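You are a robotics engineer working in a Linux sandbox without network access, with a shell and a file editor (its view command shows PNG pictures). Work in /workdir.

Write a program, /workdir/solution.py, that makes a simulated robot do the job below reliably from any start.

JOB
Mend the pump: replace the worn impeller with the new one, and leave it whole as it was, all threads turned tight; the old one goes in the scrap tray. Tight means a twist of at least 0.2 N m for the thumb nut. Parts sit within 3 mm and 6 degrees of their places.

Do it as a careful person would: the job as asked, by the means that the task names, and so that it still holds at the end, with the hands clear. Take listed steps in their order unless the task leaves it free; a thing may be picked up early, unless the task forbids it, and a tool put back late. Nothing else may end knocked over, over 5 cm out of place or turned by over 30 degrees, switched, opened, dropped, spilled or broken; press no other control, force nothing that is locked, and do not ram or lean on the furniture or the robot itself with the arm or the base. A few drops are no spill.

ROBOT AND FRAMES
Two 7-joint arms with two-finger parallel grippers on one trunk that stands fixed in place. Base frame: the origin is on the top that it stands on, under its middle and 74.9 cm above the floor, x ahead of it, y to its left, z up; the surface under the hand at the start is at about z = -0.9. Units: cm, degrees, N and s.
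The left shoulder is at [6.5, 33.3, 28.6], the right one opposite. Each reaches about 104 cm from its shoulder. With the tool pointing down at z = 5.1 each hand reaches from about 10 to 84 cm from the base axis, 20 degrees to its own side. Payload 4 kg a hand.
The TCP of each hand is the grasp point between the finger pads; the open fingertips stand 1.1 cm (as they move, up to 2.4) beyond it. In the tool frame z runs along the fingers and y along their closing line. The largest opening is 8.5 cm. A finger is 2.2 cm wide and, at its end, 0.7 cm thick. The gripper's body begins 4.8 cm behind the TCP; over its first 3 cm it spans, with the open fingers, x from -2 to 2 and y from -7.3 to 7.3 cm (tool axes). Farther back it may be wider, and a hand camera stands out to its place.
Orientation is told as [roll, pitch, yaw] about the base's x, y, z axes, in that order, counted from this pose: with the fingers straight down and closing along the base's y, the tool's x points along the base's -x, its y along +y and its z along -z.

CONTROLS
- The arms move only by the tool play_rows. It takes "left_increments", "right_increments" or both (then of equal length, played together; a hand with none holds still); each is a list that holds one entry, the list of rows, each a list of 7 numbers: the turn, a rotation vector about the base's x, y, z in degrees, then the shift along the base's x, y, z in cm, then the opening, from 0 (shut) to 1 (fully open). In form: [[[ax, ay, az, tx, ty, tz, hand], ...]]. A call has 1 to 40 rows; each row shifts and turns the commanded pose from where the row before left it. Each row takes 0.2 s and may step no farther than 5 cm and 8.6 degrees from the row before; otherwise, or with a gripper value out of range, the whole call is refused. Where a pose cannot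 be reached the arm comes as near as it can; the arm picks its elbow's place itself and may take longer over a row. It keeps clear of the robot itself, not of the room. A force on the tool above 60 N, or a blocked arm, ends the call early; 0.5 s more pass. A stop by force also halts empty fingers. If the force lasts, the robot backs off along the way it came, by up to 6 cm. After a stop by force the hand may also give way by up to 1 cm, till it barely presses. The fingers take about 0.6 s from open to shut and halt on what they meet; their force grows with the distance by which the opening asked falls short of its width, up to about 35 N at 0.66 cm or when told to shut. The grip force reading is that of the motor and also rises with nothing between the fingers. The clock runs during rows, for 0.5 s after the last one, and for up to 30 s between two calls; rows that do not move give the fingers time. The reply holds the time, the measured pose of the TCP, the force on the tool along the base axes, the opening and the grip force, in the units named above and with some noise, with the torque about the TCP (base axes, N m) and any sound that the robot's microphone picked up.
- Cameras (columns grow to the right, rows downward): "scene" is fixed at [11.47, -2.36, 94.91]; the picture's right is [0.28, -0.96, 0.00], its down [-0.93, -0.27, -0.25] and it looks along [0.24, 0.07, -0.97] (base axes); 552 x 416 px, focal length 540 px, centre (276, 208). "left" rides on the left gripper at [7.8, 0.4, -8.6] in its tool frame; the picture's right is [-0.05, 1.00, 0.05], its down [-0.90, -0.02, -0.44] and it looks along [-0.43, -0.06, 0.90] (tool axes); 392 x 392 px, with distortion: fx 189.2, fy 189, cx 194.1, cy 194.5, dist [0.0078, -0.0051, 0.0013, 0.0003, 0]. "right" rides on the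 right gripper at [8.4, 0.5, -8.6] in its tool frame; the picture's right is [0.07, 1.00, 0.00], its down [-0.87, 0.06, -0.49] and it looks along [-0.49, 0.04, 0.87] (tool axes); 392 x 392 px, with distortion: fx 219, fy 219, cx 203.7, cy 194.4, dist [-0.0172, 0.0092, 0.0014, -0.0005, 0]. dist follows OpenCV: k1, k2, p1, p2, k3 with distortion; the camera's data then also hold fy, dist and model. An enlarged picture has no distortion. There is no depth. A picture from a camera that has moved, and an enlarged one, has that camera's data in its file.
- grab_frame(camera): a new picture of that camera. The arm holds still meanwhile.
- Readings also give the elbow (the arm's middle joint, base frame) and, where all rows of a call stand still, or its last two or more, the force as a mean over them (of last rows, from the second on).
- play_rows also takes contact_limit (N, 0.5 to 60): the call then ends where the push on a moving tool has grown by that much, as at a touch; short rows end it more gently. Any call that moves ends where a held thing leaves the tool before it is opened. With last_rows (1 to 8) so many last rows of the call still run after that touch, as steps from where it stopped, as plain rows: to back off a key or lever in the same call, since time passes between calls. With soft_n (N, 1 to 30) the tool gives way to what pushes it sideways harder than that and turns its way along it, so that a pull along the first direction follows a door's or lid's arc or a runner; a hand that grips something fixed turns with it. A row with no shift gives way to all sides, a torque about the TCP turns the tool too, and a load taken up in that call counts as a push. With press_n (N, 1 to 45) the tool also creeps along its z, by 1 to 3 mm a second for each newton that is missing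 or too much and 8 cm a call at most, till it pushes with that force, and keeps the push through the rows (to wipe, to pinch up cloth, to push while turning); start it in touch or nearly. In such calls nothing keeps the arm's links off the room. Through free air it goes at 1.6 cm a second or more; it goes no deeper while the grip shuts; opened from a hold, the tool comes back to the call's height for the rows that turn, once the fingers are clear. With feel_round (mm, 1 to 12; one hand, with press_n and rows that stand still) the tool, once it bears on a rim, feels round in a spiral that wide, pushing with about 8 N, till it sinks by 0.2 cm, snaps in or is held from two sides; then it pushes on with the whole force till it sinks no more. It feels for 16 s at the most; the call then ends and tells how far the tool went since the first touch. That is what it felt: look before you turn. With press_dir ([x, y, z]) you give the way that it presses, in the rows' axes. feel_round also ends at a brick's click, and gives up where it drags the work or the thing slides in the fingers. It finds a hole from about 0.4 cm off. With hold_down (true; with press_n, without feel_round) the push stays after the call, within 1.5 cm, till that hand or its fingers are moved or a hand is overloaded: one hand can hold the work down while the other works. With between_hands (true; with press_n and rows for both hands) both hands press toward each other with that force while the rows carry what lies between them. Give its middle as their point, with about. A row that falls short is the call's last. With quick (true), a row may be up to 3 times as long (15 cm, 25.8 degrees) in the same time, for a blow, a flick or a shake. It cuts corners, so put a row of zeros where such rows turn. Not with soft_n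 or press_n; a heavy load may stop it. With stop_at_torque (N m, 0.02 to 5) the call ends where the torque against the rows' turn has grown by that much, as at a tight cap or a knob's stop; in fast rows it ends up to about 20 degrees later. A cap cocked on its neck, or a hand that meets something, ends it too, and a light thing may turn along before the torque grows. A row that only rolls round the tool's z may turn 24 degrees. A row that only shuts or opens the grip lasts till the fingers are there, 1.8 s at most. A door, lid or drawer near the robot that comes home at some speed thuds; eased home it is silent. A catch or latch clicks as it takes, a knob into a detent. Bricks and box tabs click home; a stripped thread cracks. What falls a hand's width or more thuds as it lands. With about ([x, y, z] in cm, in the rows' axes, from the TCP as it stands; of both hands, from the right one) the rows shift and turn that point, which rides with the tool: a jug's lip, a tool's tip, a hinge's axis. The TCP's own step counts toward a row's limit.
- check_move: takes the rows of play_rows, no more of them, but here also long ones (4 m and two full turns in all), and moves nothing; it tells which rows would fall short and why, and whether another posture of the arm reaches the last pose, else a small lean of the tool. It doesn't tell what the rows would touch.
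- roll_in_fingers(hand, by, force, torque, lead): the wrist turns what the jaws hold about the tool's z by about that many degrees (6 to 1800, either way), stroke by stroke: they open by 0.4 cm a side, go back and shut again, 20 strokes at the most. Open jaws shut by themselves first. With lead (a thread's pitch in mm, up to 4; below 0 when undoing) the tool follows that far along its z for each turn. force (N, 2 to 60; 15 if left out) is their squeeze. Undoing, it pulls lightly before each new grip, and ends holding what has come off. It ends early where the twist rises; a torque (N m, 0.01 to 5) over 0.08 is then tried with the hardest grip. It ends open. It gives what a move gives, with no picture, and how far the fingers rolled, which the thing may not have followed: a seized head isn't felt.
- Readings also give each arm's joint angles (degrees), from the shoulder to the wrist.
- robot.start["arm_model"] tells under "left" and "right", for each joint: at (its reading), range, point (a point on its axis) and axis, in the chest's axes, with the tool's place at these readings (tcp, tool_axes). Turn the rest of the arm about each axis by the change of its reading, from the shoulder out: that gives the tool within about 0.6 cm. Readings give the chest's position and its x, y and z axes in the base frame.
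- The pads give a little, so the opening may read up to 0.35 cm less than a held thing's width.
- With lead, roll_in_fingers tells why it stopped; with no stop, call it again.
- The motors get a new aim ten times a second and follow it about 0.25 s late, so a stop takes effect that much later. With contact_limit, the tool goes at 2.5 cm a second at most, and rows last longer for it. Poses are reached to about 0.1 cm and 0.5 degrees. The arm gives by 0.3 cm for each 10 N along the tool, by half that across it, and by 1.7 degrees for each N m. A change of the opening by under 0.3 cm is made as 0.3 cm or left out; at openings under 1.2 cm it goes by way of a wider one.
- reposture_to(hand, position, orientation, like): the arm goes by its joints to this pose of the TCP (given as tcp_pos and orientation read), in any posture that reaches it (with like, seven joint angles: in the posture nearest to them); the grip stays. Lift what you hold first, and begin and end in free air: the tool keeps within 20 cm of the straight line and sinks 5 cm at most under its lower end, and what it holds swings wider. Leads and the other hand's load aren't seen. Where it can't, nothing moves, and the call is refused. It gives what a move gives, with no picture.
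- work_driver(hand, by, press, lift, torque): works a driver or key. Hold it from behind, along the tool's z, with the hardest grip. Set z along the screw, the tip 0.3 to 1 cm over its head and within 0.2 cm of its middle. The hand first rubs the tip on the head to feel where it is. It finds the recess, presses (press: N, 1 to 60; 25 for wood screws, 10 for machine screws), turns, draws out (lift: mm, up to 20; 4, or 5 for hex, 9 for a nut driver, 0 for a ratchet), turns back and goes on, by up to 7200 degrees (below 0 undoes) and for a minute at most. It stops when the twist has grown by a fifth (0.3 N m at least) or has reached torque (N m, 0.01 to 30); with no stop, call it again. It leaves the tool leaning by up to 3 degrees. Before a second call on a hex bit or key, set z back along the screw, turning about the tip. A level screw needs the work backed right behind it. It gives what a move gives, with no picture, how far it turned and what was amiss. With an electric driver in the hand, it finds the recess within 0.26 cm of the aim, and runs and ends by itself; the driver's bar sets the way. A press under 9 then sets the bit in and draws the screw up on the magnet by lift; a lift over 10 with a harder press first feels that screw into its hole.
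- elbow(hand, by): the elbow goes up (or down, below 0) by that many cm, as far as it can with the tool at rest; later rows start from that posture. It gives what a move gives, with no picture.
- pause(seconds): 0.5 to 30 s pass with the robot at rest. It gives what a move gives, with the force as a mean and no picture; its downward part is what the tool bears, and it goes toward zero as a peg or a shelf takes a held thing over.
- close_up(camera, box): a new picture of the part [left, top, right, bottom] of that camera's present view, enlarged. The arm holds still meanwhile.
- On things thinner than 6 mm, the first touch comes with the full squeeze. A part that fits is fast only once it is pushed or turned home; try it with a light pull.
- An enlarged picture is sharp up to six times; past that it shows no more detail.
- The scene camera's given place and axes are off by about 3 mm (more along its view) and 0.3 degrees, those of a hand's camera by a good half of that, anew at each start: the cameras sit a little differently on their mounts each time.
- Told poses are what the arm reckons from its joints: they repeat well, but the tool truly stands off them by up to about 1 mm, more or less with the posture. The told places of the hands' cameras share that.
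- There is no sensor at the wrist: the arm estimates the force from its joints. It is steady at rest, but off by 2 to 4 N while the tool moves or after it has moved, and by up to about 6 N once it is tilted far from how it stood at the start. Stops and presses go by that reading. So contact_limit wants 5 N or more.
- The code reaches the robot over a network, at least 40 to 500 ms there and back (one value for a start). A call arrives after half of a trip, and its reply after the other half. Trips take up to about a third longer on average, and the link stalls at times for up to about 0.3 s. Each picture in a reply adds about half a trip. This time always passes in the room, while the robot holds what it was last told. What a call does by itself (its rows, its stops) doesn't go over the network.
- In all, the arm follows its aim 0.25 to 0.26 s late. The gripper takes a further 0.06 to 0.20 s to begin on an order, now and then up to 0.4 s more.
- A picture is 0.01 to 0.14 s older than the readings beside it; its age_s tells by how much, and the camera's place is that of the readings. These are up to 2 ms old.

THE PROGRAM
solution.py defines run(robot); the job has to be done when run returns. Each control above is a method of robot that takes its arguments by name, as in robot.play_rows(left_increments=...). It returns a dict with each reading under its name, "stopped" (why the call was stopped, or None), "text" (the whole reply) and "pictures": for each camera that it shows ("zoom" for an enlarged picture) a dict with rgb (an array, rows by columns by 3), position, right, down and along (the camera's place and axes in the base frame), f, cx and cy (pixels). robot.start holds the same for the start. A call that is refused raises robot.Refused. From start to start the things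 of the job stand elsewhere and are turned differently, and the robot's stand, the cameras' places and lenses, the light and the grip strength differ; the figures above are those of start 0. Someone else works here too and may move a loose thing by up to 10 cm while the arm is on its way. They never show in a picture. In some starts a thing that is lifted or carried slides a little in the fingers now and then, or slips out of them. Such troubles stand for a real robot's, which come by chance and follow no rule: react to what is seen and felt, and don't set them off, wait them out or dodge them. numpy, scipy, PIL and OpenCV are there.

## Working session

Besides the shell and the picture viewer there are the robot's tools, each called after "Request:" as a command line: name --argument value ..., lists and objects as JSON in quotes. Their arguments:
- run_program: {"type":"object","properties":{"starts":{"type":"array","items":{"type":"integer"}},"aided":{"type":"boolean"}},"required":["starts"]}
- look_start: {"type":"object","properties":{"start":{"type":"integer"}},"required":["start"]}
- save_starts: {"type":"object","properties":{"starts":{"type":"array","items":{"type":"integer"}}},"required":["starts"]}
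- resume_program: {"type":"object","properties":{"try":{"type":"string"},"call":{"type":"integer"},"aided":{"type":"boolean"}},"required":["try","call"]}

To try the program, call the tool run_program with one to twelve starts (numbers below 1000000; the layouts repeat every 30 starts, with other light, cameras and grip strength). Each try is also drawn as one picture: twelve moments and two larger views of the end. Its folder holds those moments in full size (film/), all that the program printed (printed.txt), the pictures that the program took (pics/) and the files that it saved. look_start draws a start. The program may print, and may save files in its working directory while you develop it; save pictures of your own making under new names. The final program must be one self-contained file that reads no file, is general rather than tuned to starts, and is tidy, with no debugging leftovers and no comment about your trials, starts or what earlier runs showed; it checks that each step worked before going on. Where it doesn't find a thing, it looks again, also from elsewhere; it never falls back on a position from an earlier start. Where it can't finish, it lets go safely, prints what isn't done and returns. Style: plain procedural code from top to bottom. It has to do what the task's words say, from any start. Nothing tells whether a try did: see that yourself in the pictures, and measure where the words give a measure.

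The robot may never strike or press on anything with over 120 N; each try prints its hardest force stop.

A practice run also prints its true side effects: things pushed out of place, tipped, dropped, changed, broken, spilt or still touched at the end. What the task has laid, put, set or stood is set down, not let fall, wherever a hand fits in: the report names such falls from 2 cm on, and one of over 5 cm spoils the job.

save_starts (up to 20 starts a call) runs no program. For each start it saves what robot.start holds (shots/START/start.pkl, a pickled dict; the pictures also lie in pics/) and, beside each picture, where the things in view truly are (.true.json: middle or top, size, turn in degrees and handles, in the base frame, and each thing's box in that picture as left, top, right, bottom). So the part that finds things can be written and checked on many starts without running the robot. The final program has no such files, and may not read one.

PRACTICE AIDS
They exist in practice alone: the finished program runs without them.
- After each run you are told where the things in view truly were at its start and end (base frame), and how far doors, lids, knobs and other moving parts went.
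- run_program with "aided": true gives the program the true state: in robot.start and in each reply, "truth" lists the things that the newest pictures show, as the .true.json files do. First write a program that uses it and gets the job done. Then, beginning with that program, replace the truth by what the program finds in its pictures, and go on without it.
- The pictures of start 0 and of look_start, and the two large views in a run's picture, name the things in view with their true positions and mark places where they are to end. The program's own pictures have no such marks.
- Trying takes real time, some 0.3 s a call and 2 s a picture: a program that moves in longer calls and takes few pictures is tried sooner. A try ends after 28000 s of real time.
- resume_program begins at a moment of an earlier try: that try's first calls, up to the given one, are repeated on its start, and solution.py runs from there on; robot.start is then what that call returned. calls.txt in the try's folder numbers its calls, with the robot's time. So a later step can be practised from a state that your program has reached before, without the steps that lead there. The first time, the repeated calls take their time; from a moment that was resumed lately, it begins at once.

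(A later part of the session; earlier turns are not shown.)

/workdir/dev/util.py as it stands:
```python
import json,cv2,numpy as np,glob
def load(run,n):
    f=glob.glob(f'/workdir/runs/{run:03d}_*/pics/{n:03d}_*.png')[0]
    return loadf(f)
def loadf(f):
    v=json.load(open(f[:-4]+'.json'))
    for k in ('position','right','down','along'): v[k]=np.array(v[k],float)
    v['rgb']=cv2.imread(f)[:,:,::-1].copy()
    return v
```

```bash
cd /workdir && cat src/e_look.py
```

```text
# ---------------------------------------------------------------- looking

def survey(job):
    """Look round with all cameras, from other places each time, and find the job's things."""
    ahead = (33, 45, 25)[job.attempt % 3]
    for yaws in ((20,), (100, 180, 260)):
        for hand in sorted(SIDE, key=lambda side: SIDE[side] * tool(job, side)[0][1]):
            pos = np.array([ahead, 22 * SIDE[hand], HIGHEST])
            if job.attempt and read_map(job.inside, pos) < 11:
                pos[0] = 29
            for yaw in yaws:
                if travel(job, hand, pos, spin(yaw * SIDE[hand]) @ FINGERS_DOWN):
                    job.views.append(wide_view(job, hand))
    job.views.append(wide_view(job, "scene"))
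    map_table(job)
    find_pump(job)
    find_tray(job, job.views)
    blue = colour_share(job.views, "blue", 0.5) * (job.inside > 2)
    found = [at for strength, at in spots(blue, 2.6, 4)
             if strength > 0.2 and read_map(job.heights, at) < 14]
    require(found, "the new impeller isn't seen")
    new = job.parts["new impeller"]
    new.pos, new.place = np.r_[found[0], job.pump[2]], "table"
    for part in job.parts.values():
        if part.place == "pump":
            part.pos, part.rot = seat_of(job, part), job.pump_rot
    for at, radius, height in ((job.pump, 9.5 * job.scale, 27), (job.tray.pos, 10, 16), (new.pos, 4.5, 14)):
        job.heights[(distances(at) < radius) & (job.heights < height)] = 0
    for at, radius in [(job.pump, 7.5 * job.scale), ([0, 0], 10)] + [(shoulder(job, hand), 12) for hand in SIDE]:
        job.heights[distances(at) < radius] = 0
    job.heights[beyond_tray(job, CELLS) < 0.7] = 0
    job.mapped = True


def calibrate(job, hand):
    """Measure the pump's place and size, and how this hand's camera truly sits."""
    top = job.pump + PUMP_HEIGHT * job.scale * UP
    outward = (top - shoulder(job, hand)) * (1, 1, 0)
    axes = spin(heading(outward) + 180) @ FINGERS_DOWN
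    if np.isinf(pose_cost(job, hand, top + 4 * UP, axes, FULL_OPENING, [])):
        return
    job.opening[hand] = 6.0
    zones = margins(job, "pump")
    high = top + 16 * UP - outward * np.clip(1 - 48 / np.linalg.norm(outward), 0, 0.13)
    pump = SimpleNamespace(pos=top - SHAPES["cover"].height * job.scale * UP, rot=job.pump_rot)
    terms, eyes, yaws = [], [], []
    for pos, roll in ((high, 0), (top + 4 * UP, 100), (top + 4 * UP, -100), (top + 4 * UP, 0)):
        way, = cheapest([(pose_cost(job, hand, pos, axes @ spin(roll + more), 6, zones) + abs(more) / 40,
                          axes @ spin(roll + more)) for more in range(-40, 41, 20)], "no view of the pump")
        go(job, hand, pos, way)
        view = close_view(job, hand, pump.pos + UP, 9.5 * job.scale)
        guess = sweep([view], "closed pump", job.scale, [(pump.pos, pump.rot)], 1.5)[0]
        pump = fit([view], "closed pump", job.scale, *guess, (.25, .25, .6), (0, 0, 3))
        pump = fit([view], "closed pump", job.scale, pump.pos, pump.rot, (.1, .1, .2), (0, 0, 1))
        require(pump.score > 0.35, "the pump isn't recognised from near")
        terms.append(np.c_[np.eye(3), -view["tool"][1][:, :2], view["position"] - pump.pos])
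        eyes.append(view["position"])
        yaws.append(heading((job.pump_rot.T @ pump.rot)[:, 0]))
    found, misfit = np.linalg.lstsq(np.vstack(terms), np.concatenate(eyes), rcond=None)[:2]
    print("cal", hand, np.round(found, 3), np.round(misfit ** .5, 3), np.round(yaws, 1), round(pump.score, 2))  # DEBUG
    require(misfit[0] < 0.3 ** 2, "the views of the pump don't agree")
    scale = job.scale * found[5]
    top = found[:3] + SHAPES["cover"].height * scale * UP
    job.opening[hand] = 1.9 * scale
    tips = tip_length(job.opening[hand])
    move(job, hand, top + (tips + 1.1) * UP, way)
    require(touch(job, hand, -UP, 2.4, 1.1)[0], "the pump's spout isn't felt")
    error = top[2] - (tool(job, hand)[0][2] - tips)
    move(job, hand, top + 6 * UP, way)
    require(abs(error) < 0.9, "the pump's spout isn't felt where it is seen")
    job.mount_error[hand] = job.mount_error[hand] + np.r_[found[3:5], error]
    job.measured.append(hand)
    share = 1 / len(job.measured)
    spout = job.pump + PUMP_HEIGHT * job.scale * UP if share < 1 else top - error * UP
    job.arm_error[hand] = spout - (top - error * UP)
    job.scale += share * (scale - job.scale)
    job.pump_rot = job.pump_rot @ spin(share * np.mean(yaws))
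    job.pump = spout - PUMP_HEIGHT * job.scale * UP
    print("cal", np.round(job.mount_error[hand], 3), np.round(job.arm_error[hand], 2), np.round(job.pump, 3), round(scale, 4), round(heading(job.pump_rot[:, 0]), 1))  # DEBUG
    for part in job.parts.values():
        if part.place == "pump":
            part.pos, part.rot = seat_of(job, part), job.pump_rot
        else:
            part.pos[2] = job.pump[2]


def seat_of(job, part):
    """Where a part's foot belongs in the pump."""
    return job.pump + job.scale * job.pump_rot @ [part.stud, 0, SHAPES[part.kind].seat]


def look_at(job, hand, part):
    """Measure where a part stands, near its known place and at its known height."""
    view = close_view(job, hand, middle_of(job, part), size_of(job, part) + 2)
    yaws = {"impeller": range(-30, 30, 10), "cover": (-8, 0, 8)}.get(part.kind, (0,))
    turns = [(part.pos, part.rot @ spin(yaw)) for yaw in yaws]
    span, least = (0.8, 0.22) if part.place == "astray" else (1.5, 0.35)
    guess = sweep([view], part.kind, job.scale, turns, span)[0]
    seen = fit([view], part.kind, job.scale, *guess, (.2, .2, 0), (0, 0, 4 * (len(yaws) > 1)))
    dbg("look", part.place, (seen.pos - part.pos)[:2], seen.score)  # DEBUG
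    if seen.score < least:
        part.place = "lost"
        raise RuntimeError(f"the {part.name} isn't where it was")
    part.pos, part.rot = seen.pos, seen.rot


def held_view(job):
    """A picture of the held part, and its pose as far as that is known."""
    held = job.held
    tcp, axes = tool(job, held.hand)
    pos, rot = tcp + axes @ held.pos, axes @ held.rot
    return close_view(job, held.hand, pos + rot[:, 2], size_of(job, held.part) + 1.8), pos, rot


def learn_hold(job):
    """Note where a part has been gripped and how large it looks, so that a slide can be told later."""
    held, kind = job.held, job.held.part.kind
    view, pos, rot = held_view(job)
    axes = view["tool"][1]
    guess = sweep([view], kind, job.scale, [(pos + x * axes[:, 0], rot) for x in np.arange(-8, 9) / 7], 0)[0]
    seen = fit([view], kind, job.scale, *guess, (.12, .06, 0), (0, 0, 1), .02, axes)
    dbg("learn", axes.T @ (seen.pos - pos), seen.scale / job.scale, seen.score)  # DEBUG
    if seen.score > 0.6:
        held.scale = seen.scale
        held.pos[0] += axes[:, 0] @ (seen.pos - pos)


def check_hold(job):
    """Measure how the held part sits in the fingers now."""
    held, kind = job.held, job.held.part.kind
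    view, pos, rot = held_view(job)
    tcp, axes, _ = view["tool"]
    yaw = 2 * (kind in ("cover", "impeller"))
    same = fit([view], kind, held.scale, pos, rot, (.12, .06, 0), (0, 0, yaw), axes=axes)
    slides = [(pos + axes @ [x / 4, 0, z / 2.5], turn(12 * pitch * axes[:, 1]) @ rot)
              for x, z, pitch in product(range(-4, 5), range(-1, 5), range(-2, 3))]
    slid = max((fit([view], kind, held.scale, *guess, (.2, .06, .3), (1, 6, yaw), axes=axes)
                for guess in [(pos, rot)] + sweep([view], kind, held.scale, slides, 0)[:5]),
               key=lambda found: found.score)
    seen = slid if slid.score > same.score + 0.05 else same
    dbg("hold", axes.T @ (same.pos - pos), same.score, "|", axes.T @ (slid.pos - pos), tilt_of(rot.T @ slid.rot), slid.score, "SLID" * (seen is slid))  # DEBUG
    if seen.score > 0.3:
        held.pos, held.rot = axes.T @ (seen.pos - tcp), axes.T @ seen.rot


def viewpoints(job, point):
    """Costs, hands and poses that give a clear view of a point, each with the way to its camera."""
    options, zones = [], margins(job)
    for hand, yaw, height, aside in product(SIDE, range(0, 360, 30), (15, 22, 32), (-0.1, 0.3, 0.75)):
        axes = spin(yaw) @ FINGERS_DOWN
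        pos = point + height * (UP + aside * axes[:, 0])
        eye = pos + axes @ CAMERA
        if pos[2] > HIGHEST or read_map(job.inside, np.array([pos, eye])).min() < 7:
            continue
        way = (eye - point) / np.linalg.norm(eye - point)
        cost = pose_cost(job, hand, pos, axes, FULL_OPENING, zones) + height / 8
        cost += 4 * (clearance(job, point + np.outer(np.arange(1.5, 16, 0.5), way)).min() < 0.3)
        options.append((cost + 5 * (hand not in job.measured) + job.random.random(), hand, pos, axes, way))
    return [option for option in options if option[0] < 14]


def likely_poses(job, part, point, levels):
    """How a part may lie at a point of the table or, at so many heights, on the pump."""
    shape = SHAPES[part.kind]
    steps = {tilt: 45 for tilt in (18, 40, 65, 90, 115, 140, 162)}
    steps.update({tilt: 12 if tilt % 180 else 360 for tilt in shape.rests})
    rots = [spin(yaw) @ turn([tilt, 0, 0]) for tilt, step in steps.items() for yaw in range(0, 360, step)]
    if point[2] < job.pump[2] + 6:
        return [resting(job, part, point, rot, floor_at(job, point)) for rot in rots]
    return [(point + 0.8 * rise * UP - rot[:, 2] * shape.height * job.scale / 2, rot)
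            for rot in rots for rise in np.arange(levels) - levels // 2]


def floor_at(job, point):
    """The height of what a thing rests on there: the pump's plate, the tray or the table."""
    local = (point - job.pump) @ job.pump_rot / job.scale
    on_plate = box_distance(local[:2], PUMP_BOXES[:1, :, :2]) < 0
    return job.pump[2] + TRAY_FLOOR * (on_plate or beyond_tray(job, point) < 0)


def colour_shares(job, part, views, pos, rot):
    """How much of a part's colour the views show within its outline at a pose, and round it."""
    return np.mean([[sample(colour_mask(view, part.colour), view, pos + points[None]).mean()
                     for points in colour_points(view, part.kind, job.scale, pos, rot)]
                    for view in views], axis=0)


def best_pose(job, part, views, point):
    """The best fit of a part, lying in any way, that has its middle near a point."""
    fits = []
    guesses = sweep(views, part.kind, job.scale, likely_poses(job, part, point, 3), 1.2, part.colour)
    length = SHAPES[part.kind].height * job.scale
    flipped = [(pos + length * rot[:, 2], rot @ turn([180, 0, 0])) for pos, rot in guesses[:2]]
    for pos, rot in guesses[:6] + flipped:
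        seen = fit(views, part.kind, job.scale, pos, rot, (.3, .3, .4), (10, 10, 0), axes=rot)
        if part.kind in ("cover", "impeller"):
            turns = [(seen.pos, seen.rot @ spin(yaw)) for yaw in range(-90, 90, 4)]
            pos, rot = sweep(views, part.kind, job.scale, turns, 0)[0]
            seen = fit(views, part.kind, job.scale, pos, rot, (.1, .1, .1), (3, 3, 3), axes=rot)
        inside, outside = colour_shares(job, part, views, seen.pos, seen.rot)
        seen.edge, seen.inside, seen.outside = seen.score, inside, outside  # DEBUG
        seen.score = seen.score + 0.35 * max(0, 1 - 3 * outside / inside) if inside > 0.3 else 0
        seen.kind = part.kind
        fits.append(seen)
    return max(fits, key=lambda seen: seen.score)


def suspects(job, part, views, point):
    """The middles of a few things about a point that may be the part, and aren't other parts."""
    taken = [middle_of(job, other) for other in job.parts.values() if other is not part
             and (other.place in ("table", "tray") or (other.place, other.kind) == ("pump", part.kind))]
    found = []
    guesses = likely_poses(job, part, point, 5)
    for pos, rot in sweep(views, part.kind, job.scale, guesses, 7.5, part.colour, 0.3)[:24]:
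        middle = middle_of(job, SimpleNamespace(kind=part.kind, pos=pos, rot=rot))
        if (all(np.linalg.norm(middle - other) > 1.6 for other in taken + found)
                and colour_shares(job, part, views, pos, rot)[0] > 0.25):
            found.append(middle)
    return found[:3]


def views_of(job, point, radius, count):
    """Up to so many enlarged pictures of a place, from different sides."""
    views, options = [], viewpoints(job, point)
    for _ in range(count + 2):
        if len(views) == count or not options:
            break
        _, hand, pos, axes, way = min(options, key=lambda option: (
            option[0] + (option[1] != job.hand) + 0.3 * np.linalg.norm(option[3] - tool(job, option[1])[1])))
        options = [(cost + 5 * max(0, 1 - np.linalg.norm(way - rest[-1]) / 0.7), *rest)
                   for cost, *rest in options]
        job.opening[hand] = FULL_OPENING
        make_room(job, hand, pos)
        if travel(job, hand, pos, axes):
            job.hand = hand
            views.append(close_view(job, hand, point, radius))
    return views


def search(job, part):
    """Look for a lost part, ever farther from where it last was."""
    tiles = [np.r_[part.pos[:2] + 12 * np.array(step), job.pump[2] + 1]
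             for step in product(range(-6, 7), repeat=2)]
    tiles = [at for at in tiles if read_map(job.inside, at) > 2 and job.bare[distances(at) < 7].any()]
    tiles.append(job.pump + 9.3 * job.scale * UP)
    tiles.sort(key=lambda at: np.linalg.norm((at - part.pos)[:2]) - at[2] / 2)
    best, size, examined = SimpleNamespace(score=0), size_of(job, part), []
    for count, point in enumerate(tiles):
        views = views_of(job, point, size + 9, 2)
        fits = [best_pose(job, part, views, at) for at in views and suspects(job, part, views, point)]
        for seen in sorted(fits, key=lambda found: -found.score):
            at = middle_of(job, seen)
            new = all(np.linalg.norm(at - was) > 1 or seen.score > score + 0.1 for was, score in examined)
            if new and seen.score > max(0.5, best.score - 0.15):
                dbg("\ntile", count, at, tilt_of(seen.rot), seen.score)  # DEBUG
                examined.append((at, seen.score))
                seen = best_pose(job, part, views_of(job, at, size + 3, 3) or views, at)
                dbg("near", middle_of(job, seen), tilt_of(seen.rot), seen.score)  # DEBUG
                best = max(best, seen, key=lambda found: found.score)
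        if best.score > max(0.6, 0.85 - 0.03 * count):
            break
    require(best.score > 0.5, f"the {part.name} isn't found")
    period = {"cover": 180, "impeller": 60}.get(part.kind, 5)
    part.pos, part.rot = best.pos, min((best.rot @ spin(yaw) for yaw in range(0, 360, period)),
                                       key=lambda rot: np.linalg.norm(rot - part.rot))
    middle = middle_of(job, part)
    if tilt_of(part.rot) < 5:
        part.rot = spin(lean_and_yaw(part.rot)[1])
    at_rest = resting(job, part, middle, part.rot, floor_at(job, middle))[0]
    at_rest[2] += RING_UNDER * job.scale * (job.parts["ring"].place == part.name)
    if abs(at_rest[2] - part.pos[2]) < (0.8 if part.kind in SMALL else 0.45):
        part.pos = at_rest
    part.place = place_of(job, part, part.pos is at_rest)
    dbg("found", part.place, part.pos)  # DEBUG
    if part.place != "astray":
        part.rot = job.pump_rot if part.place == "pump" else spin(lean_and_yaw(part.rot)[1])


def place_of(job, part, at_rest):
    """Whether a part that has been found is in the pump, stands free on the table or lies astray."""
    off_seat = (part.pos - seat_of(job, part)) / job.scale
    if tilt_of(part.rot) > 9:
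        return "astray"
    if np.hypot(*off_seat[:2]) < 0.35 and -0.5 < off_seat[2] < SHAPES[part.kind].entry:
        return "pump"
    room = min(np.linalg.norm(part.pos - job.pump) - 10 * job.scale, beyond_tray(job, part.pos) - 2)
    return "table" if at_rest and room > size_of(job, part) else "astray"
```

```bash
cd /workdir && sed -n 1,290p src/f_job.py
```

```text
# ---------------------------------------------------------- grips and places

def new_grip(job, hand, part, width, pos, rot, firm=True):
    """A hold: the part's width between the fingers and its pose in the tool's frame."""
    gap = min(width + (0.7 if part.place == "astray" else 1.1), FULL_OPENING)
    return SimpleNamespace(hand=hand, part=part, width=width, gap=gap, pos=pos, rot=rot,
                           scale=job.scale, firm=firm)


def grip_on(job, hand, part, yaw, pitch):
    """A hold across a part's axis, with the fingers pitched against that axis."""
    shape = SHAPES[part.kind]
    width, tips = np.multiply(shape.grip if abs(pitch) < 90 else shape.under, job.scale)
    sin, cos = np.sin(np.radians(pitch)), np.cos(np.radians(pitch))
    past_axis = 1.6 * abs(sin) + 1.1 * (abs(cos) - 1)
    if part.kind in SMALL:
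        past_axis = np.clip(width / 2 - 0.15 - 1.1 * abs(cos), 0, past_axis)
    tip = np.array([-np.sign(sin) * past_axis, 0, tips + np.copysign(1.1 * sin, cos)])
    axes = turn([0, pitch, 0]) @ FINGERS_DOWN
    return new_grip(job, hand, part, width, tip_length(width) * UP - axes.T @ tip, axes.T @ spin(-yaw))


def pinches(job, part):
    """Costs and holds from any side with just the fingertips, for a small part in a nook."""
    leans = [np.zeros(3)] + [spin(side) @ [lean, 0, 0] for lean in (22, 42) for side in range(0, 360, 45)]
    for hand, lean, yaw in product(SIDE, leans, range(0, 360, 15)):
        rot = (turn(lean) @ spin(yaw + heading(part.rot[:, 2])) @ FINGERS_DOWN).T @ part.rot
        width = job.scale * np.ptp(rim_points(part.kind) @ rot[1])
        pos = (tip_length(width) - 0.45) * UP - rot[:, 2] * SHAPES[part.kind].height * job.scale / 2
        askew = abs(rot[1, 2]) * np.hypot(*rot[1, :2])
        yield 14 + np.linalg.norm(lean) / 15 + 12 * askew, new_grip(job, hand, part, width, pos, rot, False)


def tool_for(grip, pos, rot):
    """The tool's pose that gives the part in its grip this pose."""
    axes = rot @ grip.rot.T
    return pos - axes @ grip.pos, axes


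def grip_cost(job, grip, pose, zones, swing=0):
    return pose_cost(job, grip.hand, *tool_for(grip, *pose), grip.gap, zones, swing)


def seat_options(job, grip, zones):
    """Costs and poses of a held part in its seat; on a nut the fingers close across the ear."""
    part, options = grip.part, []
    nut = part.kind == "nut"
    for yaw in range(0, 360, SHAPES[part.kind].period):
        pose = seat_of(job, part), job.pump_rot @ spin(yaw + nut * (90 - heading(grip.rot[1])))
        options.append((grip_cost(job, grip, pose, zones, nut * STROKE / 2), *pose))
    return options


def tray_options(job, grip, zones):
    """Costs and poses of a held part in the tray; the hand leans if the tray is far or near."""
    options = []
    across = spin(heading(job.tray.pos - shoulder(job, grip.hand)))[:, 1]
    for lean in (0, 15, -15, 30, -25, -35, -45, -52):
        for yaw in range(0, 360, 30):
            rot = turn(lean * across) @ spin(yaw)
            pose = resting(job, grip.part, job.tray.pos, rot, job.pump[2] + TRAY_FLOOR)
            options.append((grip_cost(job, grip, pose, zones) + abs(lean) / 10, *pose))
        if min(option[0] for option in options) < 1.5 + abs(lean) / 10:
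            break
    return options


def free_places(job, hand, size, grid):
    """Costs and places on the bare table for a thing of this size, clear of all that is tall."""
    room = ndimage.distance_transform_edt(job.bare & (grid < -1))
    headroom = ndimage.distance_transform_edt(grid < 9)
    reach = distances(shoulder(job, hand))
    costs = 0.05 * distances(job.pump) + 0.2 * np.maximum(0, size + 5.5 - room) - 1.3
    costs += 0.16 * np.maximum(0, 14 - headroom)
    costs += 0.1 * np.maximum(0, -SIDE[hand] * CELLS[..., 1] - 3)
    costs += 0.12 * np.maximum(0, np.maximum(abs(reach - 44) - 11, 22 - CELLS[..., 0]))
    costs[(room < size + 2.5) | (reach < 29) | (reach > 68) | (job.inside < size + 6)] = np.inf
    costs[CELLS[..., 0] < 12] = np.inf
    places = []
    while len(places) < 16 and np.isfinite(costs.min()):
        places.append((costs.min(), CELLS[np.unravel_index(costs.argmin(), costs.shape)]))
        costs[distances(places[-1][1]) < 5] = np.inf
    return places


def righting_cost(job, hand, part, pose, zones):
    """The cost of taking a part that lies on its side so that it can be stood up."""
    grips = [grip_on(job, hand, part, heading(pose[1][2]) + yaw, pitch)
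             for yaw, pitch in ((0, 52), (180, -52))]
    return min(grip_cost(job, grip, pose, zones) for grip in grips)


def table_options(job, grip, zones):
    """Costs and poses of a held part on free places, as upright as the grip allows."""
    part, options = grip.part, []
    places = free_places(job, grip.hand, size_of(job, part), zones[0][0])
    for tilt in (0, 15, 90) if part.kind in SMALL else (0, 20, 40, 60, 80):
        for sign, yaw in product({tilt, -tilt}, range(0, 360, 30)):
            rot = spin(yaw) @ (turn(sign * grip.rot[1]) if grip.firm else FINGERS_DOWN @ grip.rot)
            axes = rot @ grip.rot.T
            if tilt_of(axes @ FINGERS_DOWN) > STEEPEST:
                continue
            pos = resting(job, part, np.zeros(2), rot, job.pump[2])[0]
            effort = tilt / 15 + 0.15 * np.linalg.norm(axes - tool(job, grip.hand)[1])
            for cost, place in places:
                pose = pos + np.r_[place, 0], rot
                cost += effort + grip_cost(job, grip, pose, zones)
                if tilt == 90 and cost < 20:
                    cost += 5 + righting_cost(job, grip.hand, part, pose, zones)
                options.append((cost, *pose))
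        if any(option[0] < 8 for option in options):
            break
    return options


def grips(job, part, goal):
    """Costs and holds that may suit how a part lies and where it is to go."""
    fast = part.place == "pump"
    pitches = [0]
    if goal == "table" and (not fast or part.kind == "cap"):
        pitches += [20, 38, 52]
    if goal == "table" and tilt_of(part.rot) > 30:
        pitches += [65, 80] + [95, 110, 128, 142, 160, 179] * (SHAPES[part.kind].under is not None)
    square = part.kind == "cover" and part.place != "astray" or part.kind == "nut" and fast
    downhill = heading(part.rot[2]) * (tilt_of(part.rot) % 171 > 9)
    found = [(abs(pitch) / 30, grip_on(job, hand, part, yaw + downhill, pitch))
             for hand, yaw, pitch in product(SIDE, range(0, 360, 180 if square else 15),
                                             np.unique(np.outer((1, -1), pitches)))]
    return found + list(pinches(job, part) if part.place == "astray" and part.kind in SMALL else [])


def choose_grip(job, part, goal):
    """The least cost of taking a part and bringing it to its goal, and the hold for that."""
    left_out = ("pump", "tray") if part.place == "astray" else (part.place,)
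    here, there, starts = margins(job, part.name, *left_out), margins(job, part.name, goal), []
    swing = STROKE / 2 * (part.place == "pump" and part.kind == "nut")
    for cost, grip in grips(job, part, goal):
        hand, (tcp, axes) = grip.hand, tool_for(grip, part.pos, part.rot)
        if tilt_of(axes @ FINGERS_DOWN) > STEEPEST:
            continue
        cost += grip_cost(job, grip, (part.pos, part.rot), here, swing)
        cost += 6 * abs(axes[2, 1]) + 0.03 * np.linalg.norm(axes - tool(job, hand)[1])
        cost += 0.3 * (hand != job.hand) + 5 * (hand not in job.measured)
        if part.place == "pump" and part.kind in PUSH_FITS:
            lever = np.linalg.norm((tcp - 15 * axes[:, 2] - shoulder(job, hand))[:2])
            cost += (0.1 + 0.2 * job.attempt) * max(0, lever - STRONG_WITHIN)
        if part.place == "astray" and np.isfinite(cost):
            points = np.vstack([tcp + finger_points(grip.width, grip.gap) @ axes.T,
                                body_points(job, hand, tcp, axes, grip.gap)])
            cost += 20 * np.sqrt(np.clip(0.15 - clearance(job, points), 0, 0.6).sum())
        starts.append((cost, grip))
    least, best = np.inf, None
    ends = {"pump": seat_options, "tray": tray_options, "table": table_options}[goal]
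    for cost, grip in sorted(starts, key=lambda start: start[0]):
        if cost < least and (goal != "table" or tilt_of(grip.rot) < 179):
            cost += min((end[0] for end in ends(job, grip, there)), default=np.inf)
        if cost < least:
            least, best, grip.goal = cost, grip, goal
    return least, best


# ---------------------------------------------------------------- handling

def reach_for(job, grip):
    """Put the open fingers round a part, after a last look at it; give the length of the way in."""
    hand, part = grip.hand, grip.part
    tcp, axes = tool_for(grip, part.pos, part.rot)
    way = 6
    while way < 20 and (clear_height(job, hand, tcp - way * axes[:, 2], axes, obstacles(job, "column"))
                        > tcp[2] - way * axes[2, 2] + 1.5):
        way += 3
    job.opening[hand] = grip.gap
    go(job, hand, tcp - way * axes[:, 2], axes)
    look_at(job, hand, part)
    tcp, axes = tool_for(grip, part.pos, part.rot)
    settle(job, hand, tcp - way * axes[:, 2], axes)
    if touch(job, hand, axes[:, 2], way, way, 0.35)[1] < way - 0.3:
        job.blocked += [(side, tcp, axes @ spin(roll), 1.5) for side in SIDE for roll in (0, 180)]
        part.place = "lost"
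        raise RuntimeError(f"the fingers met something on their way to the {part.name}")
    settle(job, hand, tcp, axes)
    return way


def check_width(job, grip):
    if abs(job.now[grip.hand + "_width"] + 0.1 - grip.width) > (0.45 if grip.firm else grip.width / 2):
        grip.part.place = "lost"
        raise RuntimeError(f"the fingers didn't get the {grip.part.name}")


def pick_up(job, part, goal):
    """Take a part in a grip that brings it to its goal, or else to a better place on the table."""
    cost, grip = choose_grip(job, part, "table")
    options = [(cost + 5, grip)]
    if goal != "table" and part.place != "astray":
        cost, grip = choose_grip(job, part, goal)
        options.append((cost / (1 + 3 * part.relaid), grip))
    if goal == "tray" and cost > 25 and beyond_tray(job, middle_of(job, part)) < -1.5:
        part.place = "tray"
        return
    grip, = cheapest(options, f"the {part.name} is out of reach")
    part.relaid += grip.goal != goal
    dbg("\n" + part.name, ">", grip.goal, grip.hand, [o[0] for o in options], tilt_of(grip.rot @ FINGERS_DOWN), "t", int(job.now["t"]))  # DEBUG
    way, place = reach_for(job, grip), part.place
    if place == "pump" and part.kind == "nut":
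        unscrew(job, grip)
    else:
        set_opening(job, grip.hand, 0)
        check_width(job, grip)
    job.held, part.place = grip, "hand"
    if grip.firm:
        learn_hold(job)
    if place == "astray":
        creep(job, grip.hand, 0.4 * UP, 12)
        creep(job, grip.hand, -way * tool(job, grip.hand)[1][:, 2], 15, 0.4)
    elif place == "pump" and part.kind != "nut":
        pull_off(job)


def pull_off(job):
    """Draw the held part straight up out of the pump; the impeller is twisted to and fro."""
    hand, part = job.held.hand, job.held.part
    top = tool(job, hand)[0][2] + SHAPES[part.kind].entry * job.scale + 2
    rise, twist = (0.08, 8) if part.kind == "impeller" else (0.16, 0)
    rows = [row(job, hand, rise * UP, sign * twist * UP) for sign in (1, 1, -1, -1, -1, -1, 1, 1)]
    for _ in range(3):
        count = int(np.ceil((top - tool(job, hand)[0][2]) / (rise * len(rows))))
        stopped = play(job, hand, rows * count, contact_limit=50 if part.kind in PUSH_FITS else 40)
        if tool(job, hand)[0][2] > top - 0.5:
            return
        if stopped and tool(job, hand)[0][2] < top - 2:
            break
    release(job, "pump")
    raise RuntimeError(f"the {part.name} doesn't come off")


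def release(job, place):
    """Open the fingers and draw them back."""
    grip, job.held = job.held, None
    tcp, axes = tool(job, grip.hand)
    grip.part.pos, grip.part.rot, grip.part.place = tcp + axes @ grip.pos, axes @ grip.rot, place
    set_opening(job, grip.hand, grip.gap)
    draw_back(job, grip.hand)


def draw_back(job, hand):
    back = -tool(job, hand)[1][:, 2]
    play(job, hand, [row(job, hand, step * back) for step in (.5, 1, 1.5, 1.5, 1.5, 0)])


def feel_top(job, hand, part, press=False):
    """Touch a part's top with the fingertips; give how much higher than reckoned it is."""
    shape = SHAPES[part.kind]
    job.opening[hand] = 0.2 if part.kind == "cap" else max(1.05, shape.grip[0] - 1.2) * job.scale
    top = part.pos + (shape.height * job.scale + tip_length(job.opening[hand])) * UP
    axes = spin(lean_and_yaw(tool(job, hand)[1] @ FINGERS_DOWN)[1]) @ FINGERS_DOWN
    move(job, hand, top + 3 * UP, axes)
    set_opening(job, hand, job.opening[hand])
    settle(job, hand, top + 1.6 * UP, axes)
    if press:
        creep(job, hand, -4 * UP, PUSH, 0.16)
        draw_back(job, hand)
        settle(job, hand, top + 1.6 * UP, axes)
    touch(job, hand, -UP, 2.6, 1.6)
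    felt = tool(job, hand)[0][2] - top[2]
    dbg("top", felt)  # DEBUG
    draw_back(job, hand)
    set_opening(job, hand, shape.grip[0] * job.scale + 1.1)
    return felt


def lower(job, pos, rot):
    """Bring the held part down to a pose till it bears; give how far above the pose that is."""
    hand = job.held.hand
    go(job, hand, *tool_for(job.held, pos + 4 * UP, rot))
    if job.held.firm:
        check_hold(job)
    settle(job, hand, *tool_for(job.held, pos + 4 * UP, rot))
    creep(job, hand, -2.8 * UP, 8, 0.4)
    left = tool(job, hand)[0][2] - tool_for(job.held, pos, rot)[0][2]
    left -= touch(job, hand, -UP, left + 1.4, left)[1]
    dbg("rests", left)  # DEBUG
    return left


def park(job):
    """Set the held part down on a free place; the cover's height tells if the ring sticks in it."""
    hand, part, ring = job.held.hand, job.held.part, job.parts["ring"]
    pos, rot = cheapest(table_options(job, job.held, margins(job)), f"there is no room for the {part.name}")
    if not -0.9 < lower(job, pos, rot) < 0.9 + RING_UNDER * (part.kind == "cover"):
```

```bash
cd /workdir && sed -n 291,560p src/f_job.py; cat dev/lib.py; cat dev/build.sh; cat dev/hook.py
```

```text
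        job.bare[distances(pos) < 4] = False
        raise RuntimeError(f"the {part.name} didn't come to rest on the table")
    release(job, "table" if tilt_of(rot) < 1 and job.held.firm else "lost")
    if part.place == "lost":
        return
    part.pos[2], part.rot = job.pump[2], spin(lean_and_yaw(part.rot)[1])
    if part.kind == "cover" and feel_top(job, hand, part) > RING_UNDER / 2:
        ring.place, ring.pos, ring.rot = "cover", part.pos, part.rot
        part.pos = part.pos + RING_UNDER * job.scale * UP
    elif ring.place == part.name:
        ring.place = "lost"
    look_at(job, hand, part)


def look_at_tray(job, hand, tcp, axes):
    """Measure the tray from where the fingers don't hide it; tell whether it is where it was."""
    before = job.tray.pos
    places = [tcp - axes @ [aside, 0, back] for aside, back in ((5, 18), (2, 24), (8, 13), (0, 14))]
    zones = margins(job, "tray")
    pos, = cheapest([(rank + pose_cost(job, hand, at, axes, 3, zones), at)
                     for rank, at in enumerate(places)], "the tray can't be looked at")
    go(job, hand, pos, axes)
    find_tray(job, [wide_view(job, hand)] + [wide_view(job, "scene") for _ in range(job.attempt % 2)])
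    dbg("tray", before[:2], job.tray.pos[:2], job.tray.half)  # DEBUG
    return np.linalg.norm(job.tray.pos - before) < 2


def scrap(job):
    """Lay the held part in the tray, which is looked for again on the way."""
    grip, part = job.held, job.held.part
    for _ in range(4):
        options = tray_options(job, grip, margins(job, "tray"))
        if not any(np.isfinite(option[0]) for option in options):
            return park(job)
        pose = cheapest(options, "the tray is out of reach")
        if look_at_tray(job, grip.hand, *tool_for(grip, *pose)):
            break
    pose = resting(job, part, job.tray.pos, pose[1], job.pump[2] + TRAY_FLOOR)
    require(abs(lower(job, *pose)) < 0.9, "the worn impeller didn't come to rest on the tray's floor")
    release(job, "lost")
    part.pos[2], part.rot = job.pump[2] + TRAY_FLOOR, spin(lean_and_yaw(part.rot)[1])
    look_at(job, grip.hand, part)
    look_at_tray(job, grip.hand, *tool_for(grip, *pose))
    require(beyond_tray(job, part.pos) < -1.5, "the worn impeller isn't in the tray")
    part.place = "tray"


def insert(job):
    """Put the held part in its seat, or a nut on its stud."""
    hand, part = job.held.hand, job.held.part
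    require(part.kind != "cover" or job.parts["ring"].place in ("pump", "cover"), "the ring is missing")
    seat, rot = cheapest(seat_options(job, job.held, margins(job, "pump")), "the pump is out of reach")
    entry = SHAPES[part.kind].entry * job.scale
    go(job, hand, *tool_for(job.held, seat + (entry + 2) * UP, rot))
    check_hold(job)
    job.sounds = ""
    tcp, axes = tool_for(job.held, seat, rot)
    settle(job, hand, tcp + (entry + 0.6) * UP, axes)
    touch(job, hand, -UP, entry + 1.2, 0.6)
    left = tool(job, hand)[0][2] - tcp[2]
    dbg("enter", round(left, 2), "of", round(entry, 2))  # DEBUG
    if left > (entry - 0.25 if part.kind in ("nut", *PUSH_FITS) else 0.3):
        play(job, hand, [row(job, hand)] * 10, press_n=10, press_dir=[0, 0, -1], feel_round=4)
        left = tool(job, hand)[0][2] - tcp[2]
        dbg("feel", left)  # DEBUG
    if part.kind in PUSH_FITS:
        creep(job, hand, -(left + 2.2) * UP, PUSH - max(0, job.now[hand + "_force"][2]), 0.16)
        left = tool(job, hand)[0][2] - tcp[2]
    dbg("seated", round(left, 2), job.sounds, job.now[hand + "_force"][2])  # DEBUG
    if left > (entry - 0.25 if part.kind == "nut" else 0.45):
        job.held.goal = "table"
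        raise RuntimeError(f"the {part.name} doesn't go in")
    play(job, hand, [row(job, hand, max(0, job.now[hand + "_force"][2] - 4) / STIFFNESS * UP)])
    release(job, "pump")
    part.pos, part.rot = seat + left * UP * (part.kind == "nut"), job.pump_rot


# -------------------------------------------------------------------- nuts

def roll(job, hand, angle):
    """Rows that turn the tool about its own axis, anticlockwise as seen from above."""
    count = int(np.ceil(abs(angle) / 24))
    return [row(job, hand, rotation=(0, 0, angle / max(count, 1)))] * count


def regrip(job, grip, tcp, axes):
    """Open and turn back to a pose; the next rows shut the fingers again."""
    hand = grip.hand
    job.opening[hand] = grip.gap
    back = wrap(heading(axes[:, 0]) - heading(tool(job, hand)[1][:, 0]))
    play(job, hand, [row(job, hand)] + roll(job, hand, back) + [row(job, hand)])
    raise_elbow(job, hand, 13)
    settle(job, hand, tcp, axes)
    job.opening[hand] = 0


def unscrew(job, grip):
    """Turn a nut stroke by stroke till it follows a light pull."""
    hand = grip.hand
    tcp, axes = tool_for(grip, grip.part.pos, spin(-STROKE / 2) @ grip.part.rot)
    highest = tcp[2] + THREAD
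    order(job, "roll_in_fingers", hand=hand, by=-45, force=60, torque=1.0, lead=-10 * PITCH)
    for _ in range(40):
        tcp[2] = min(highest, tcp[2] + PITCH * STROKE / 360)
        regrip(job, grip, tcp, axes)
        start, rest = tool(job, hand)[0][2], [row(job, hand)]
        play(job, hand, rest + roll(job, hand, STROKE) + [row(job, hand, 0.3 * UP)] + rest)
        print(f"{tool(job, hand)[0][2] - start:.2f}"[1:], end=" ")  # DEBUG
        check_width(job, grip)
        if tool(job, hand)[0][2] - start < 0.15:
            play(job, hand, [row(job, hand, -0.27 * UP)])
        elif not creep(job, hand, 1.2 * UP, 10):
            return
    raise RuntimeError(f"the {grip.part.name} doesn't come off")


def screw_down(job, nut):
    """Turn a nut that is on its stud down till it has twice stood the full twist."""
    grip, = cheapest([choose_grip(job, nut, "table")], f"the {nut.name} is out of reach")
    reach_for(job, grip)
    hand = grip.hand
    home, axes = tool_for(grip, seat_of(job, nut), spin(STROKE / 2) @ nut.rot)
    above, stiff, firm = tool(job, hand)[0][2] - home[2], False, 0
    for _ in range(45):
        regrip(job, grip, home + max(0, above) * UP, axes)
        above -= PITCH * STROKE / 360
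        if stiff:
            stiff = order(job, "roll_in_fingers", hand=hand, by=STROKE, force=30, torque=TIGHT,
                          lead=10 * PITCH)["stopped"]
            firm = firm + 1 if stiff else 0
            dbg("tighten", str(stiff)[:12], job.now.get("fingers rolled"))  # DEBUG
        else:
            rows = [row(job, hand), row(job, hand, -0.15 * UP), *roll(job, hand, -STROKE)]
            stiff = play(job, hand, rows + [row(job, hand, 0.12 * UP)], stop_at_torque=0.25)
            print("!" if stiff else ".", end="")  # DEBUG
            check_width(job, grip)
        if firm == 2:
            break
    set_opening(job, hand, grip.gap)
    draw_back(job, hand)
    return firm == 2


# ------------------------------------------------------------------- steps

def bring(job, part, goal):
    """Bring a part from wherever it is to the table, the tray or the pump."""
    for _ in range(14):
        if part.place in (goal, "cover"):
            return
        if part.place == "lost":
            search(job, part)
        elif part.place == "hand":
            {"table": park, "tray": scrap, "pump": insert}[job.held.goal](job)
        else:
            pick_up(job, part, goal)
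    raise RuntimeError(f"the {part.name} can't be set upright")


def take_off(job, part):
    bring(job, part, "tray" if part.name == "worn impeller" else "table")


def sits_home(job, part):
    """Feel and see whether a part is in its seat; a cap that hasn't snapped gets another push."""
    hand = job.hand
    seat = seat_of(job, part)
    if part.pos[2] > seat[2] + 1:
        return False
    part.pos = seat.copy()
    felt = feel_top(job, hand, part, part.kind == "cap" and "snap" not in job.sounds)
    part.pos[2] += felt
    look_at(job, hand, part)
    return -0.2 < felt < 0.2 and np.linalg.norm((part.pos - seat)[:2]) < 0.22


def put_on(job, part):
    """Put a part in its seat and make it fast; take it off again if it doesn't sit right."""
    if part.kind == "cover" and job.parts["ring"].place not in ("pump", "cover"):
        bring(job, part, "table")
        put_on(job, job.parts["ring"])
    bring(job, part, "pump")
    if part.place == "pump" and not ((part.kind != "nut" or screw_down(job, part)) and sits_home(job, part)):
        bring(job, part, "table")
        raise RuntimeError(f"the {part.name} didn't sit fast in its place")


def check_scrap(job, part):
    """See that the worn part still lies in the tray."""
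    if part.place == "tray" and views_of(job, part.pos + UP, 5, 1):
        look_at(job, job.hand, part)
    bring(job, part, "tray")


def back_off(job):
    """Get the working hand into free air."""
    if not job.held:
        set_opening(job, job.hand, job.now[job.hand + "_width"] + 1)
    creep(job, job.hand, -6 * tool(job, job.hand)[1][:, 2], 45, 0.4)


def let_go(job):
    """Set down what is still held, if need be right where the hand is."""
    if job.held and not succeeds(job, "set the part down", park) and job.held:
        touch(job, job.hand, -UP, tool(job, job.hand)[0][2] - job.pump[2], 0, 0.35)
        release(job, "lost")


def clear_hands(job):
    for hand in SIDE:
        tcp, axes = tool(job, hand)
        move(job, hand, np.r_[tcp[:2], max(tcp[2], min(34, highest_reach(job, hand, tcp, axes)))], axes)


def succeeds(job, name, step, *arguments):
    try:
        step(job, *arguments)
        return True
    except (RuntimeError, job.robot.Refused) as trouble:
        print(f"Trying to {name}: {trouble}.")
        return False


def begin(robot):
    parts = {name: SimpleNamespace(name=name, kind=kind, colour=colour, stud=stud, place="pump",
                                   pos=np.zeros(3), rot=np.eye(3), relaid=0)
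             for name, kind, colour, stud in (
                 ("first nut", "nut", "red", STUD), ("second nut", "nut", "red", -STUD),
                 ("cover", "cover", "grey", 0), ("ring", "ring", "grey", 0), ("cap", "cap", "yellow", 0),
                 ("worn impeller", "impeller", "brown", 0), ("new impeller", "impeller", "blue", 0))}
    job = SimpleNamespace(robot=robot, start=robot.start, now=robot.start, sounds="", parts=parts,
                          held=None, hand="left", mapped=False, measured=[], attempt=0, blocked=[],
                          random=np.random.default_rng(0),
                          opening={hand: FULL_OPENING for hand in SIDE},
                          arm_error={hand: np.zeros(3) for hand in SIDE},
                          mount_error={hand: np.zeros(3) for hand in SIDE})
    job.first_views = {camera: corrected(job, camera, picture)
                       for camera, picture in robot.start["pictures"].items()}
    job.views = list(job.first_views.values())
    return job


def run(robot):
    job = begin(robot)
    outer = ["first nut", "second nut", "cover", "ring", "cap"]
    steps = [("find the pump, the new impeller and the tray", survey, ())]
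    steps += [(f"measure the pump with the {hand} hand", calibrate, (hand,)) for hand in SIDE]
    steps += [(f"take off the {name}", take_off, (job.parts[name],)) for name in outer + ["worn impeller"]]
    steps += [(f"fit the {name}", put_on, (job.parts[name],)) for name in ["new impeller"] + outer[::-1]]
    steps += [("see the worn impeller in the tray", check_scrap, (job.parts["worn impeller"],))]
    for number, (name, step, arguments) in enumerate(steps):
        job.blocked.clear()
        for job.attempt in range(ATTEMPTS):
            if succeeds(job, name, step, *arguments):
                break
            succeeds(job, "back off", back_off)
        else:
            print("Not done:", "; ".join(later[0] for later in steps[number:]) + ".")
            succeeds(job, "let go", let_go)
            break
    else:
        print("The pump is mended.")
    succeeds(job, "get the hands clear", clear_hands)
import sys,glob,time,json,pickle
sys.path[:0]=['/workdir','/workdir/dev']
from util import *
from mont import mont
for f in sorted(glob.glob('/workdir/src/[a-f]_*.py')): exec(compile(open(f).read(),f,'exec'))
np.set_printoptions(precision=2,suppress=True,linewidth=160)
def overlay(view,kind,r,size=400,text=''):
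    im=view['rgb'][:,:,::-1].copy(); k=size/im.shape[0]
    im=cv2.resize(im,None,fx=k,fy=k)
    p,_=seen_edges(view,kind,r.scale,r.pos,r.rot)
    for u,v in zip(*project(view,r.pos+p)): cv2.circle(im,(int((u+.5)*k*8),int((v+.5)*k*8)),8,(0,255,0),-1,cv2.LINE_AA,3)
    cv2.putText(im,f'{text} {r.score:.2f}',(3,14),0,.5,(0,255,255),1)
    return im
from truth import TRUTH
def survey_views(k,run=17):
    vs=[]
    for f in sorted(glob.glob(f'/workdir/runs/{run:03d}_start{k}/pics/*.png')):
        if 'zoom' in f: continue
        v=loadf(f)
        if 'scene' not in f: v['tool']=(v['position']+500*UP,np.eye(3),8.5)
        vs.append(v)
    return vs[:12]
def map_pic(g,top=31,k=3):
    im=cv2.applyColorMap(np.uint8(np.clip(g/top,0,1)*255),cv2.COLORMAP_TURBO)[::-1,::-1]
    return cv2.resize(im,None,fx=k,fy=k,interpolation=0)
import zlib,os
def state(pattern): return SimpleNamespace(**pickle.loads(zlib.decompress(open(sorted(glob.glob('/workdir/runs/'+pattern))[0],'rb').read())))
def zooms(run,t0,t1):
    """zoom views of a run between two robot times, corrected and with tool"""
    d='/workdir/runs/'+run
    ts=[float(l.split()[1]) for l in open(d+'/calls.txt') if 'close_up' in l]
    return [f for f,t in zip(sorted(glob.glob(d+'/pics/*_zoom.png'),key=lambda f:int(os.path.basename(f).split('_')[0])),ts) if t0+.3<t<=t1+.3]
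def dbg(*a): pass
def zoom_meta(run):
    d='/workdir/runs/'+run; out=[]; f=open(d+'/zooms.bin','rb')
    for p in sorted(glob.glob(d+'/pics/*_zoom.png'),key=lambda f:int(os.path.basename(f).split('_')[0])):
        try: m=SimpleNamespace(**pickle.load(f))
        except EOFError: break
        m.file=p; m.view['rgb']=cv2.imread(p)[:,:,::-1].copy(); out.append(m)
    return out
_state=state
def state(p):
    job=_state(p); job.now=job.start
    if isinstance(getattr(job,'tray',None),np.ndarray):
        m,s,y=cv2.minAreaRect(np.float32(CELLS[job.tray_cells])); job.tray=SimpleNamespace(pos=np.r_[job.tray,job.pump[2]],rot=spin(y),half=np.array(s)/2-.6)
        job.blocked=[]; job.random=np.random.default_rng(0)
    return job
# usage: build.sh [state file]  -> dev build (with hook); prints the call to resume from
cd /workdir; cat src/[a-f]_*.py dev/hook.py > solution.py
if [ -n "$1" ]; then echo "RESUME = '$(base64 -w0 $1)'" >> solution.py
python3 - $1 <<'P'
import sys,os
t=int(os.path.basename(sys.argv[1]).split('_')[1])/10
L=[l.split() for l in open(os.path.dirname(sys.argv[1])+'/calls.txt') if l[0].isdigit()]
print('resume at',[l for l in L if float(l[1])<=t+.25][-1])
P
fi
python3 -c "import solution"


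import pickle, zlib, base64
RESUME = None
def _wrap(f):
    def g(job, *a):
        tag = f.__name__ + ''.join('_' + (x if isinstance(x, str) else x.name).replace(' ', '') for x in a)
        if getattr(job, 'skip_to', None):
            if job.skip_to != tag: return
            job.skip_to = None
        d = {k: v for k, v in vars(job).items() if k not in ('robot', 'views', 'now', 'start', 'first_views')}
        d['start'] = {k: v for k, v in job.start.items() if k != 'pictures'}
        d['first_views'] = {c: {**{k: x for k, x in v.items() if k not in ('edges', 'tint')}, 'rgb': v['rgb'] * 0} for c, v in job.first_views.items()}
        d['skip_to'] = tag
        open(f"state_{int(job.now['t']*10):05d}_{tag}.bin", 'wb').write(zlib.compress(pickle.dumps(d)))
        return f(job, *a)
    return g
survey, calibrate, take_off, put_on, check_scrap = map(_wrap, (survey, calibrate, take_off, put_on, check_scrap))
_begin = begin
def begin(robot):
    if RESUME is None: return _begin(robot)
    return SimpleNamespace(**pickle.loads(zlib.decompress(base64.b64decode(RESUME))), robot=robot, now=robot.pause(seconds=0.5), views=[])
import builtins
_log = open('log.txt', 'w')
def print(*a, **k):
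    builtins.print(*a, **k, file=_log, flush=True)
    if a and str(a[0]).startswith(('Trying', 'Not done', 'The pump')): builtins.print(' '.join(map(str, a))[:130])
def dbg(*a):
    f = lambda x: '%.2f' % x if isinstance(x, (float, np.floating)) else '(' + ' '.join('%.2f' % y for y in np.ravel(x)) + ')' if isinstance(x, (np.ndarray, list)) else str(x)
    print(*map(f, a), end='; ')
_close_view = close_view
_meta = open('zooms.bin', 'wb')
def close_view(job, camera, point, radius):
    import sys
    v = _close_view(job, camera, point, radius)
    fr = sys._getframe(1); who = fr.f_code.co_name + '/' + fr.f_back.f_code.co_name
    part = job.held.part if job.held else fr.f_locals.get('part')
    pickle.dump(dict(view={k: x for k, x in v.items() if k != 'rgb'}, who=who, part=part, held=job.held, scale=job.scale, t=job.now['t'], point=point), _meta); _meta.flush()
    return v
DROP = 0
_follow = follow
_dropped = set()
def follow(job, hand, poses):
    import sys
    held = job.held
    if DROP and held and held.hand == hand and sys._getframe(2).f_code.co_name == 'travel' and len(poses) > 6:
        key = (held.part.name, job.parts['worn impeller'].place == 'tray')
        rng = np.random.default_rng(int(job.now['t'] * 10))
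        if key not in _dropped:
            _dropped.add(key)
            if rng.random() < (DROP if not isinstance(DROP, dict) else DROP.get(held.part.kind, 0)):
                length = np.cumsum([0] + [np.linalg.norm(a[0] - b[0]) for a, b in zip(poses, poses[1:])])
                at = rng.uniform(.05, .95) * length[-1]
                k = int(np.searchsorted(length, at)); w = (at - length[k - 1]) / (length[k] - length[k - 1])
                _follow(job, hand, poses[:k] + [(poses[k - 1][0] * (1 - w) + poses[k][0] * w, poses[k - 1][1])])
                print('\nDROP', held.part.name, np.round(tool(job, hand)[0]), int(job.now['t']))
                d = rng.normal(size=3) * (.8, .8, 0); r = rng.normal(size=3) * 2.5
                job.opening[hand] = min(8.5, held.width + 2.5)
                rows = [row(job, hand, d.clip(-1.5, 1.5) * s, r.clip(-4, 4) * s) for s in (.5, 1, .5, 0, -1, -1)]
                job.opening[hand] = 0
                play(job, hand, rows + [row(job, hand)] * 3)
    return _follow(job, hand, poses)
_follow2 = follow
def follow(job, hand, poses):
    try: return _follow2(job, hand, poses)
    except RuntimeError as e:
        if 'short' in str(e) or 'stopped' in str(e):
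            tcp, axes = tool(job, hand)
            k = int(np.argmin([np.linalg.norm(p - tcp) + 10 * np.linalg.norm(a - axes) for p, a in poses]))
            txt = ' '.join(l for l in job.now['text'].split('\n') if not l.startswith(('left_', 'right_', 't:', 'chest')))
            p, a = poses[min(k + 2, len(poses) - 1)]
            r = row(job, hand, p - tcp, Rotation.from_matrix(a @ axes.T).as_rotvec(degrees=True))
            try: why = job.robot.check_move(**{hand + '_increments': [[r]]})['text']
            except Exception as x: why = str(x)
            f = lambda p, a: f"{np.round(p)} lean{np.round(lean_and_yaw(a @ FINGERS_DOWN)[0][:2])} yaw{lean_and_yaw(a @ FINGERS_DOWN)[1]:.0f}"
            print(f"\nSHORT {hand} t{job.now['t']:.0f} {k}/{len(poses)} at {f(tcp, axes)} goal {f(*poses[-1])} q{np.round(job.now[hand + '_joint angles'])} other{np.round(tool(job, OTHER[hand])[0])} | {txt[:300]} | {why[:400]}".replace('. ', ' '))
        raise
```

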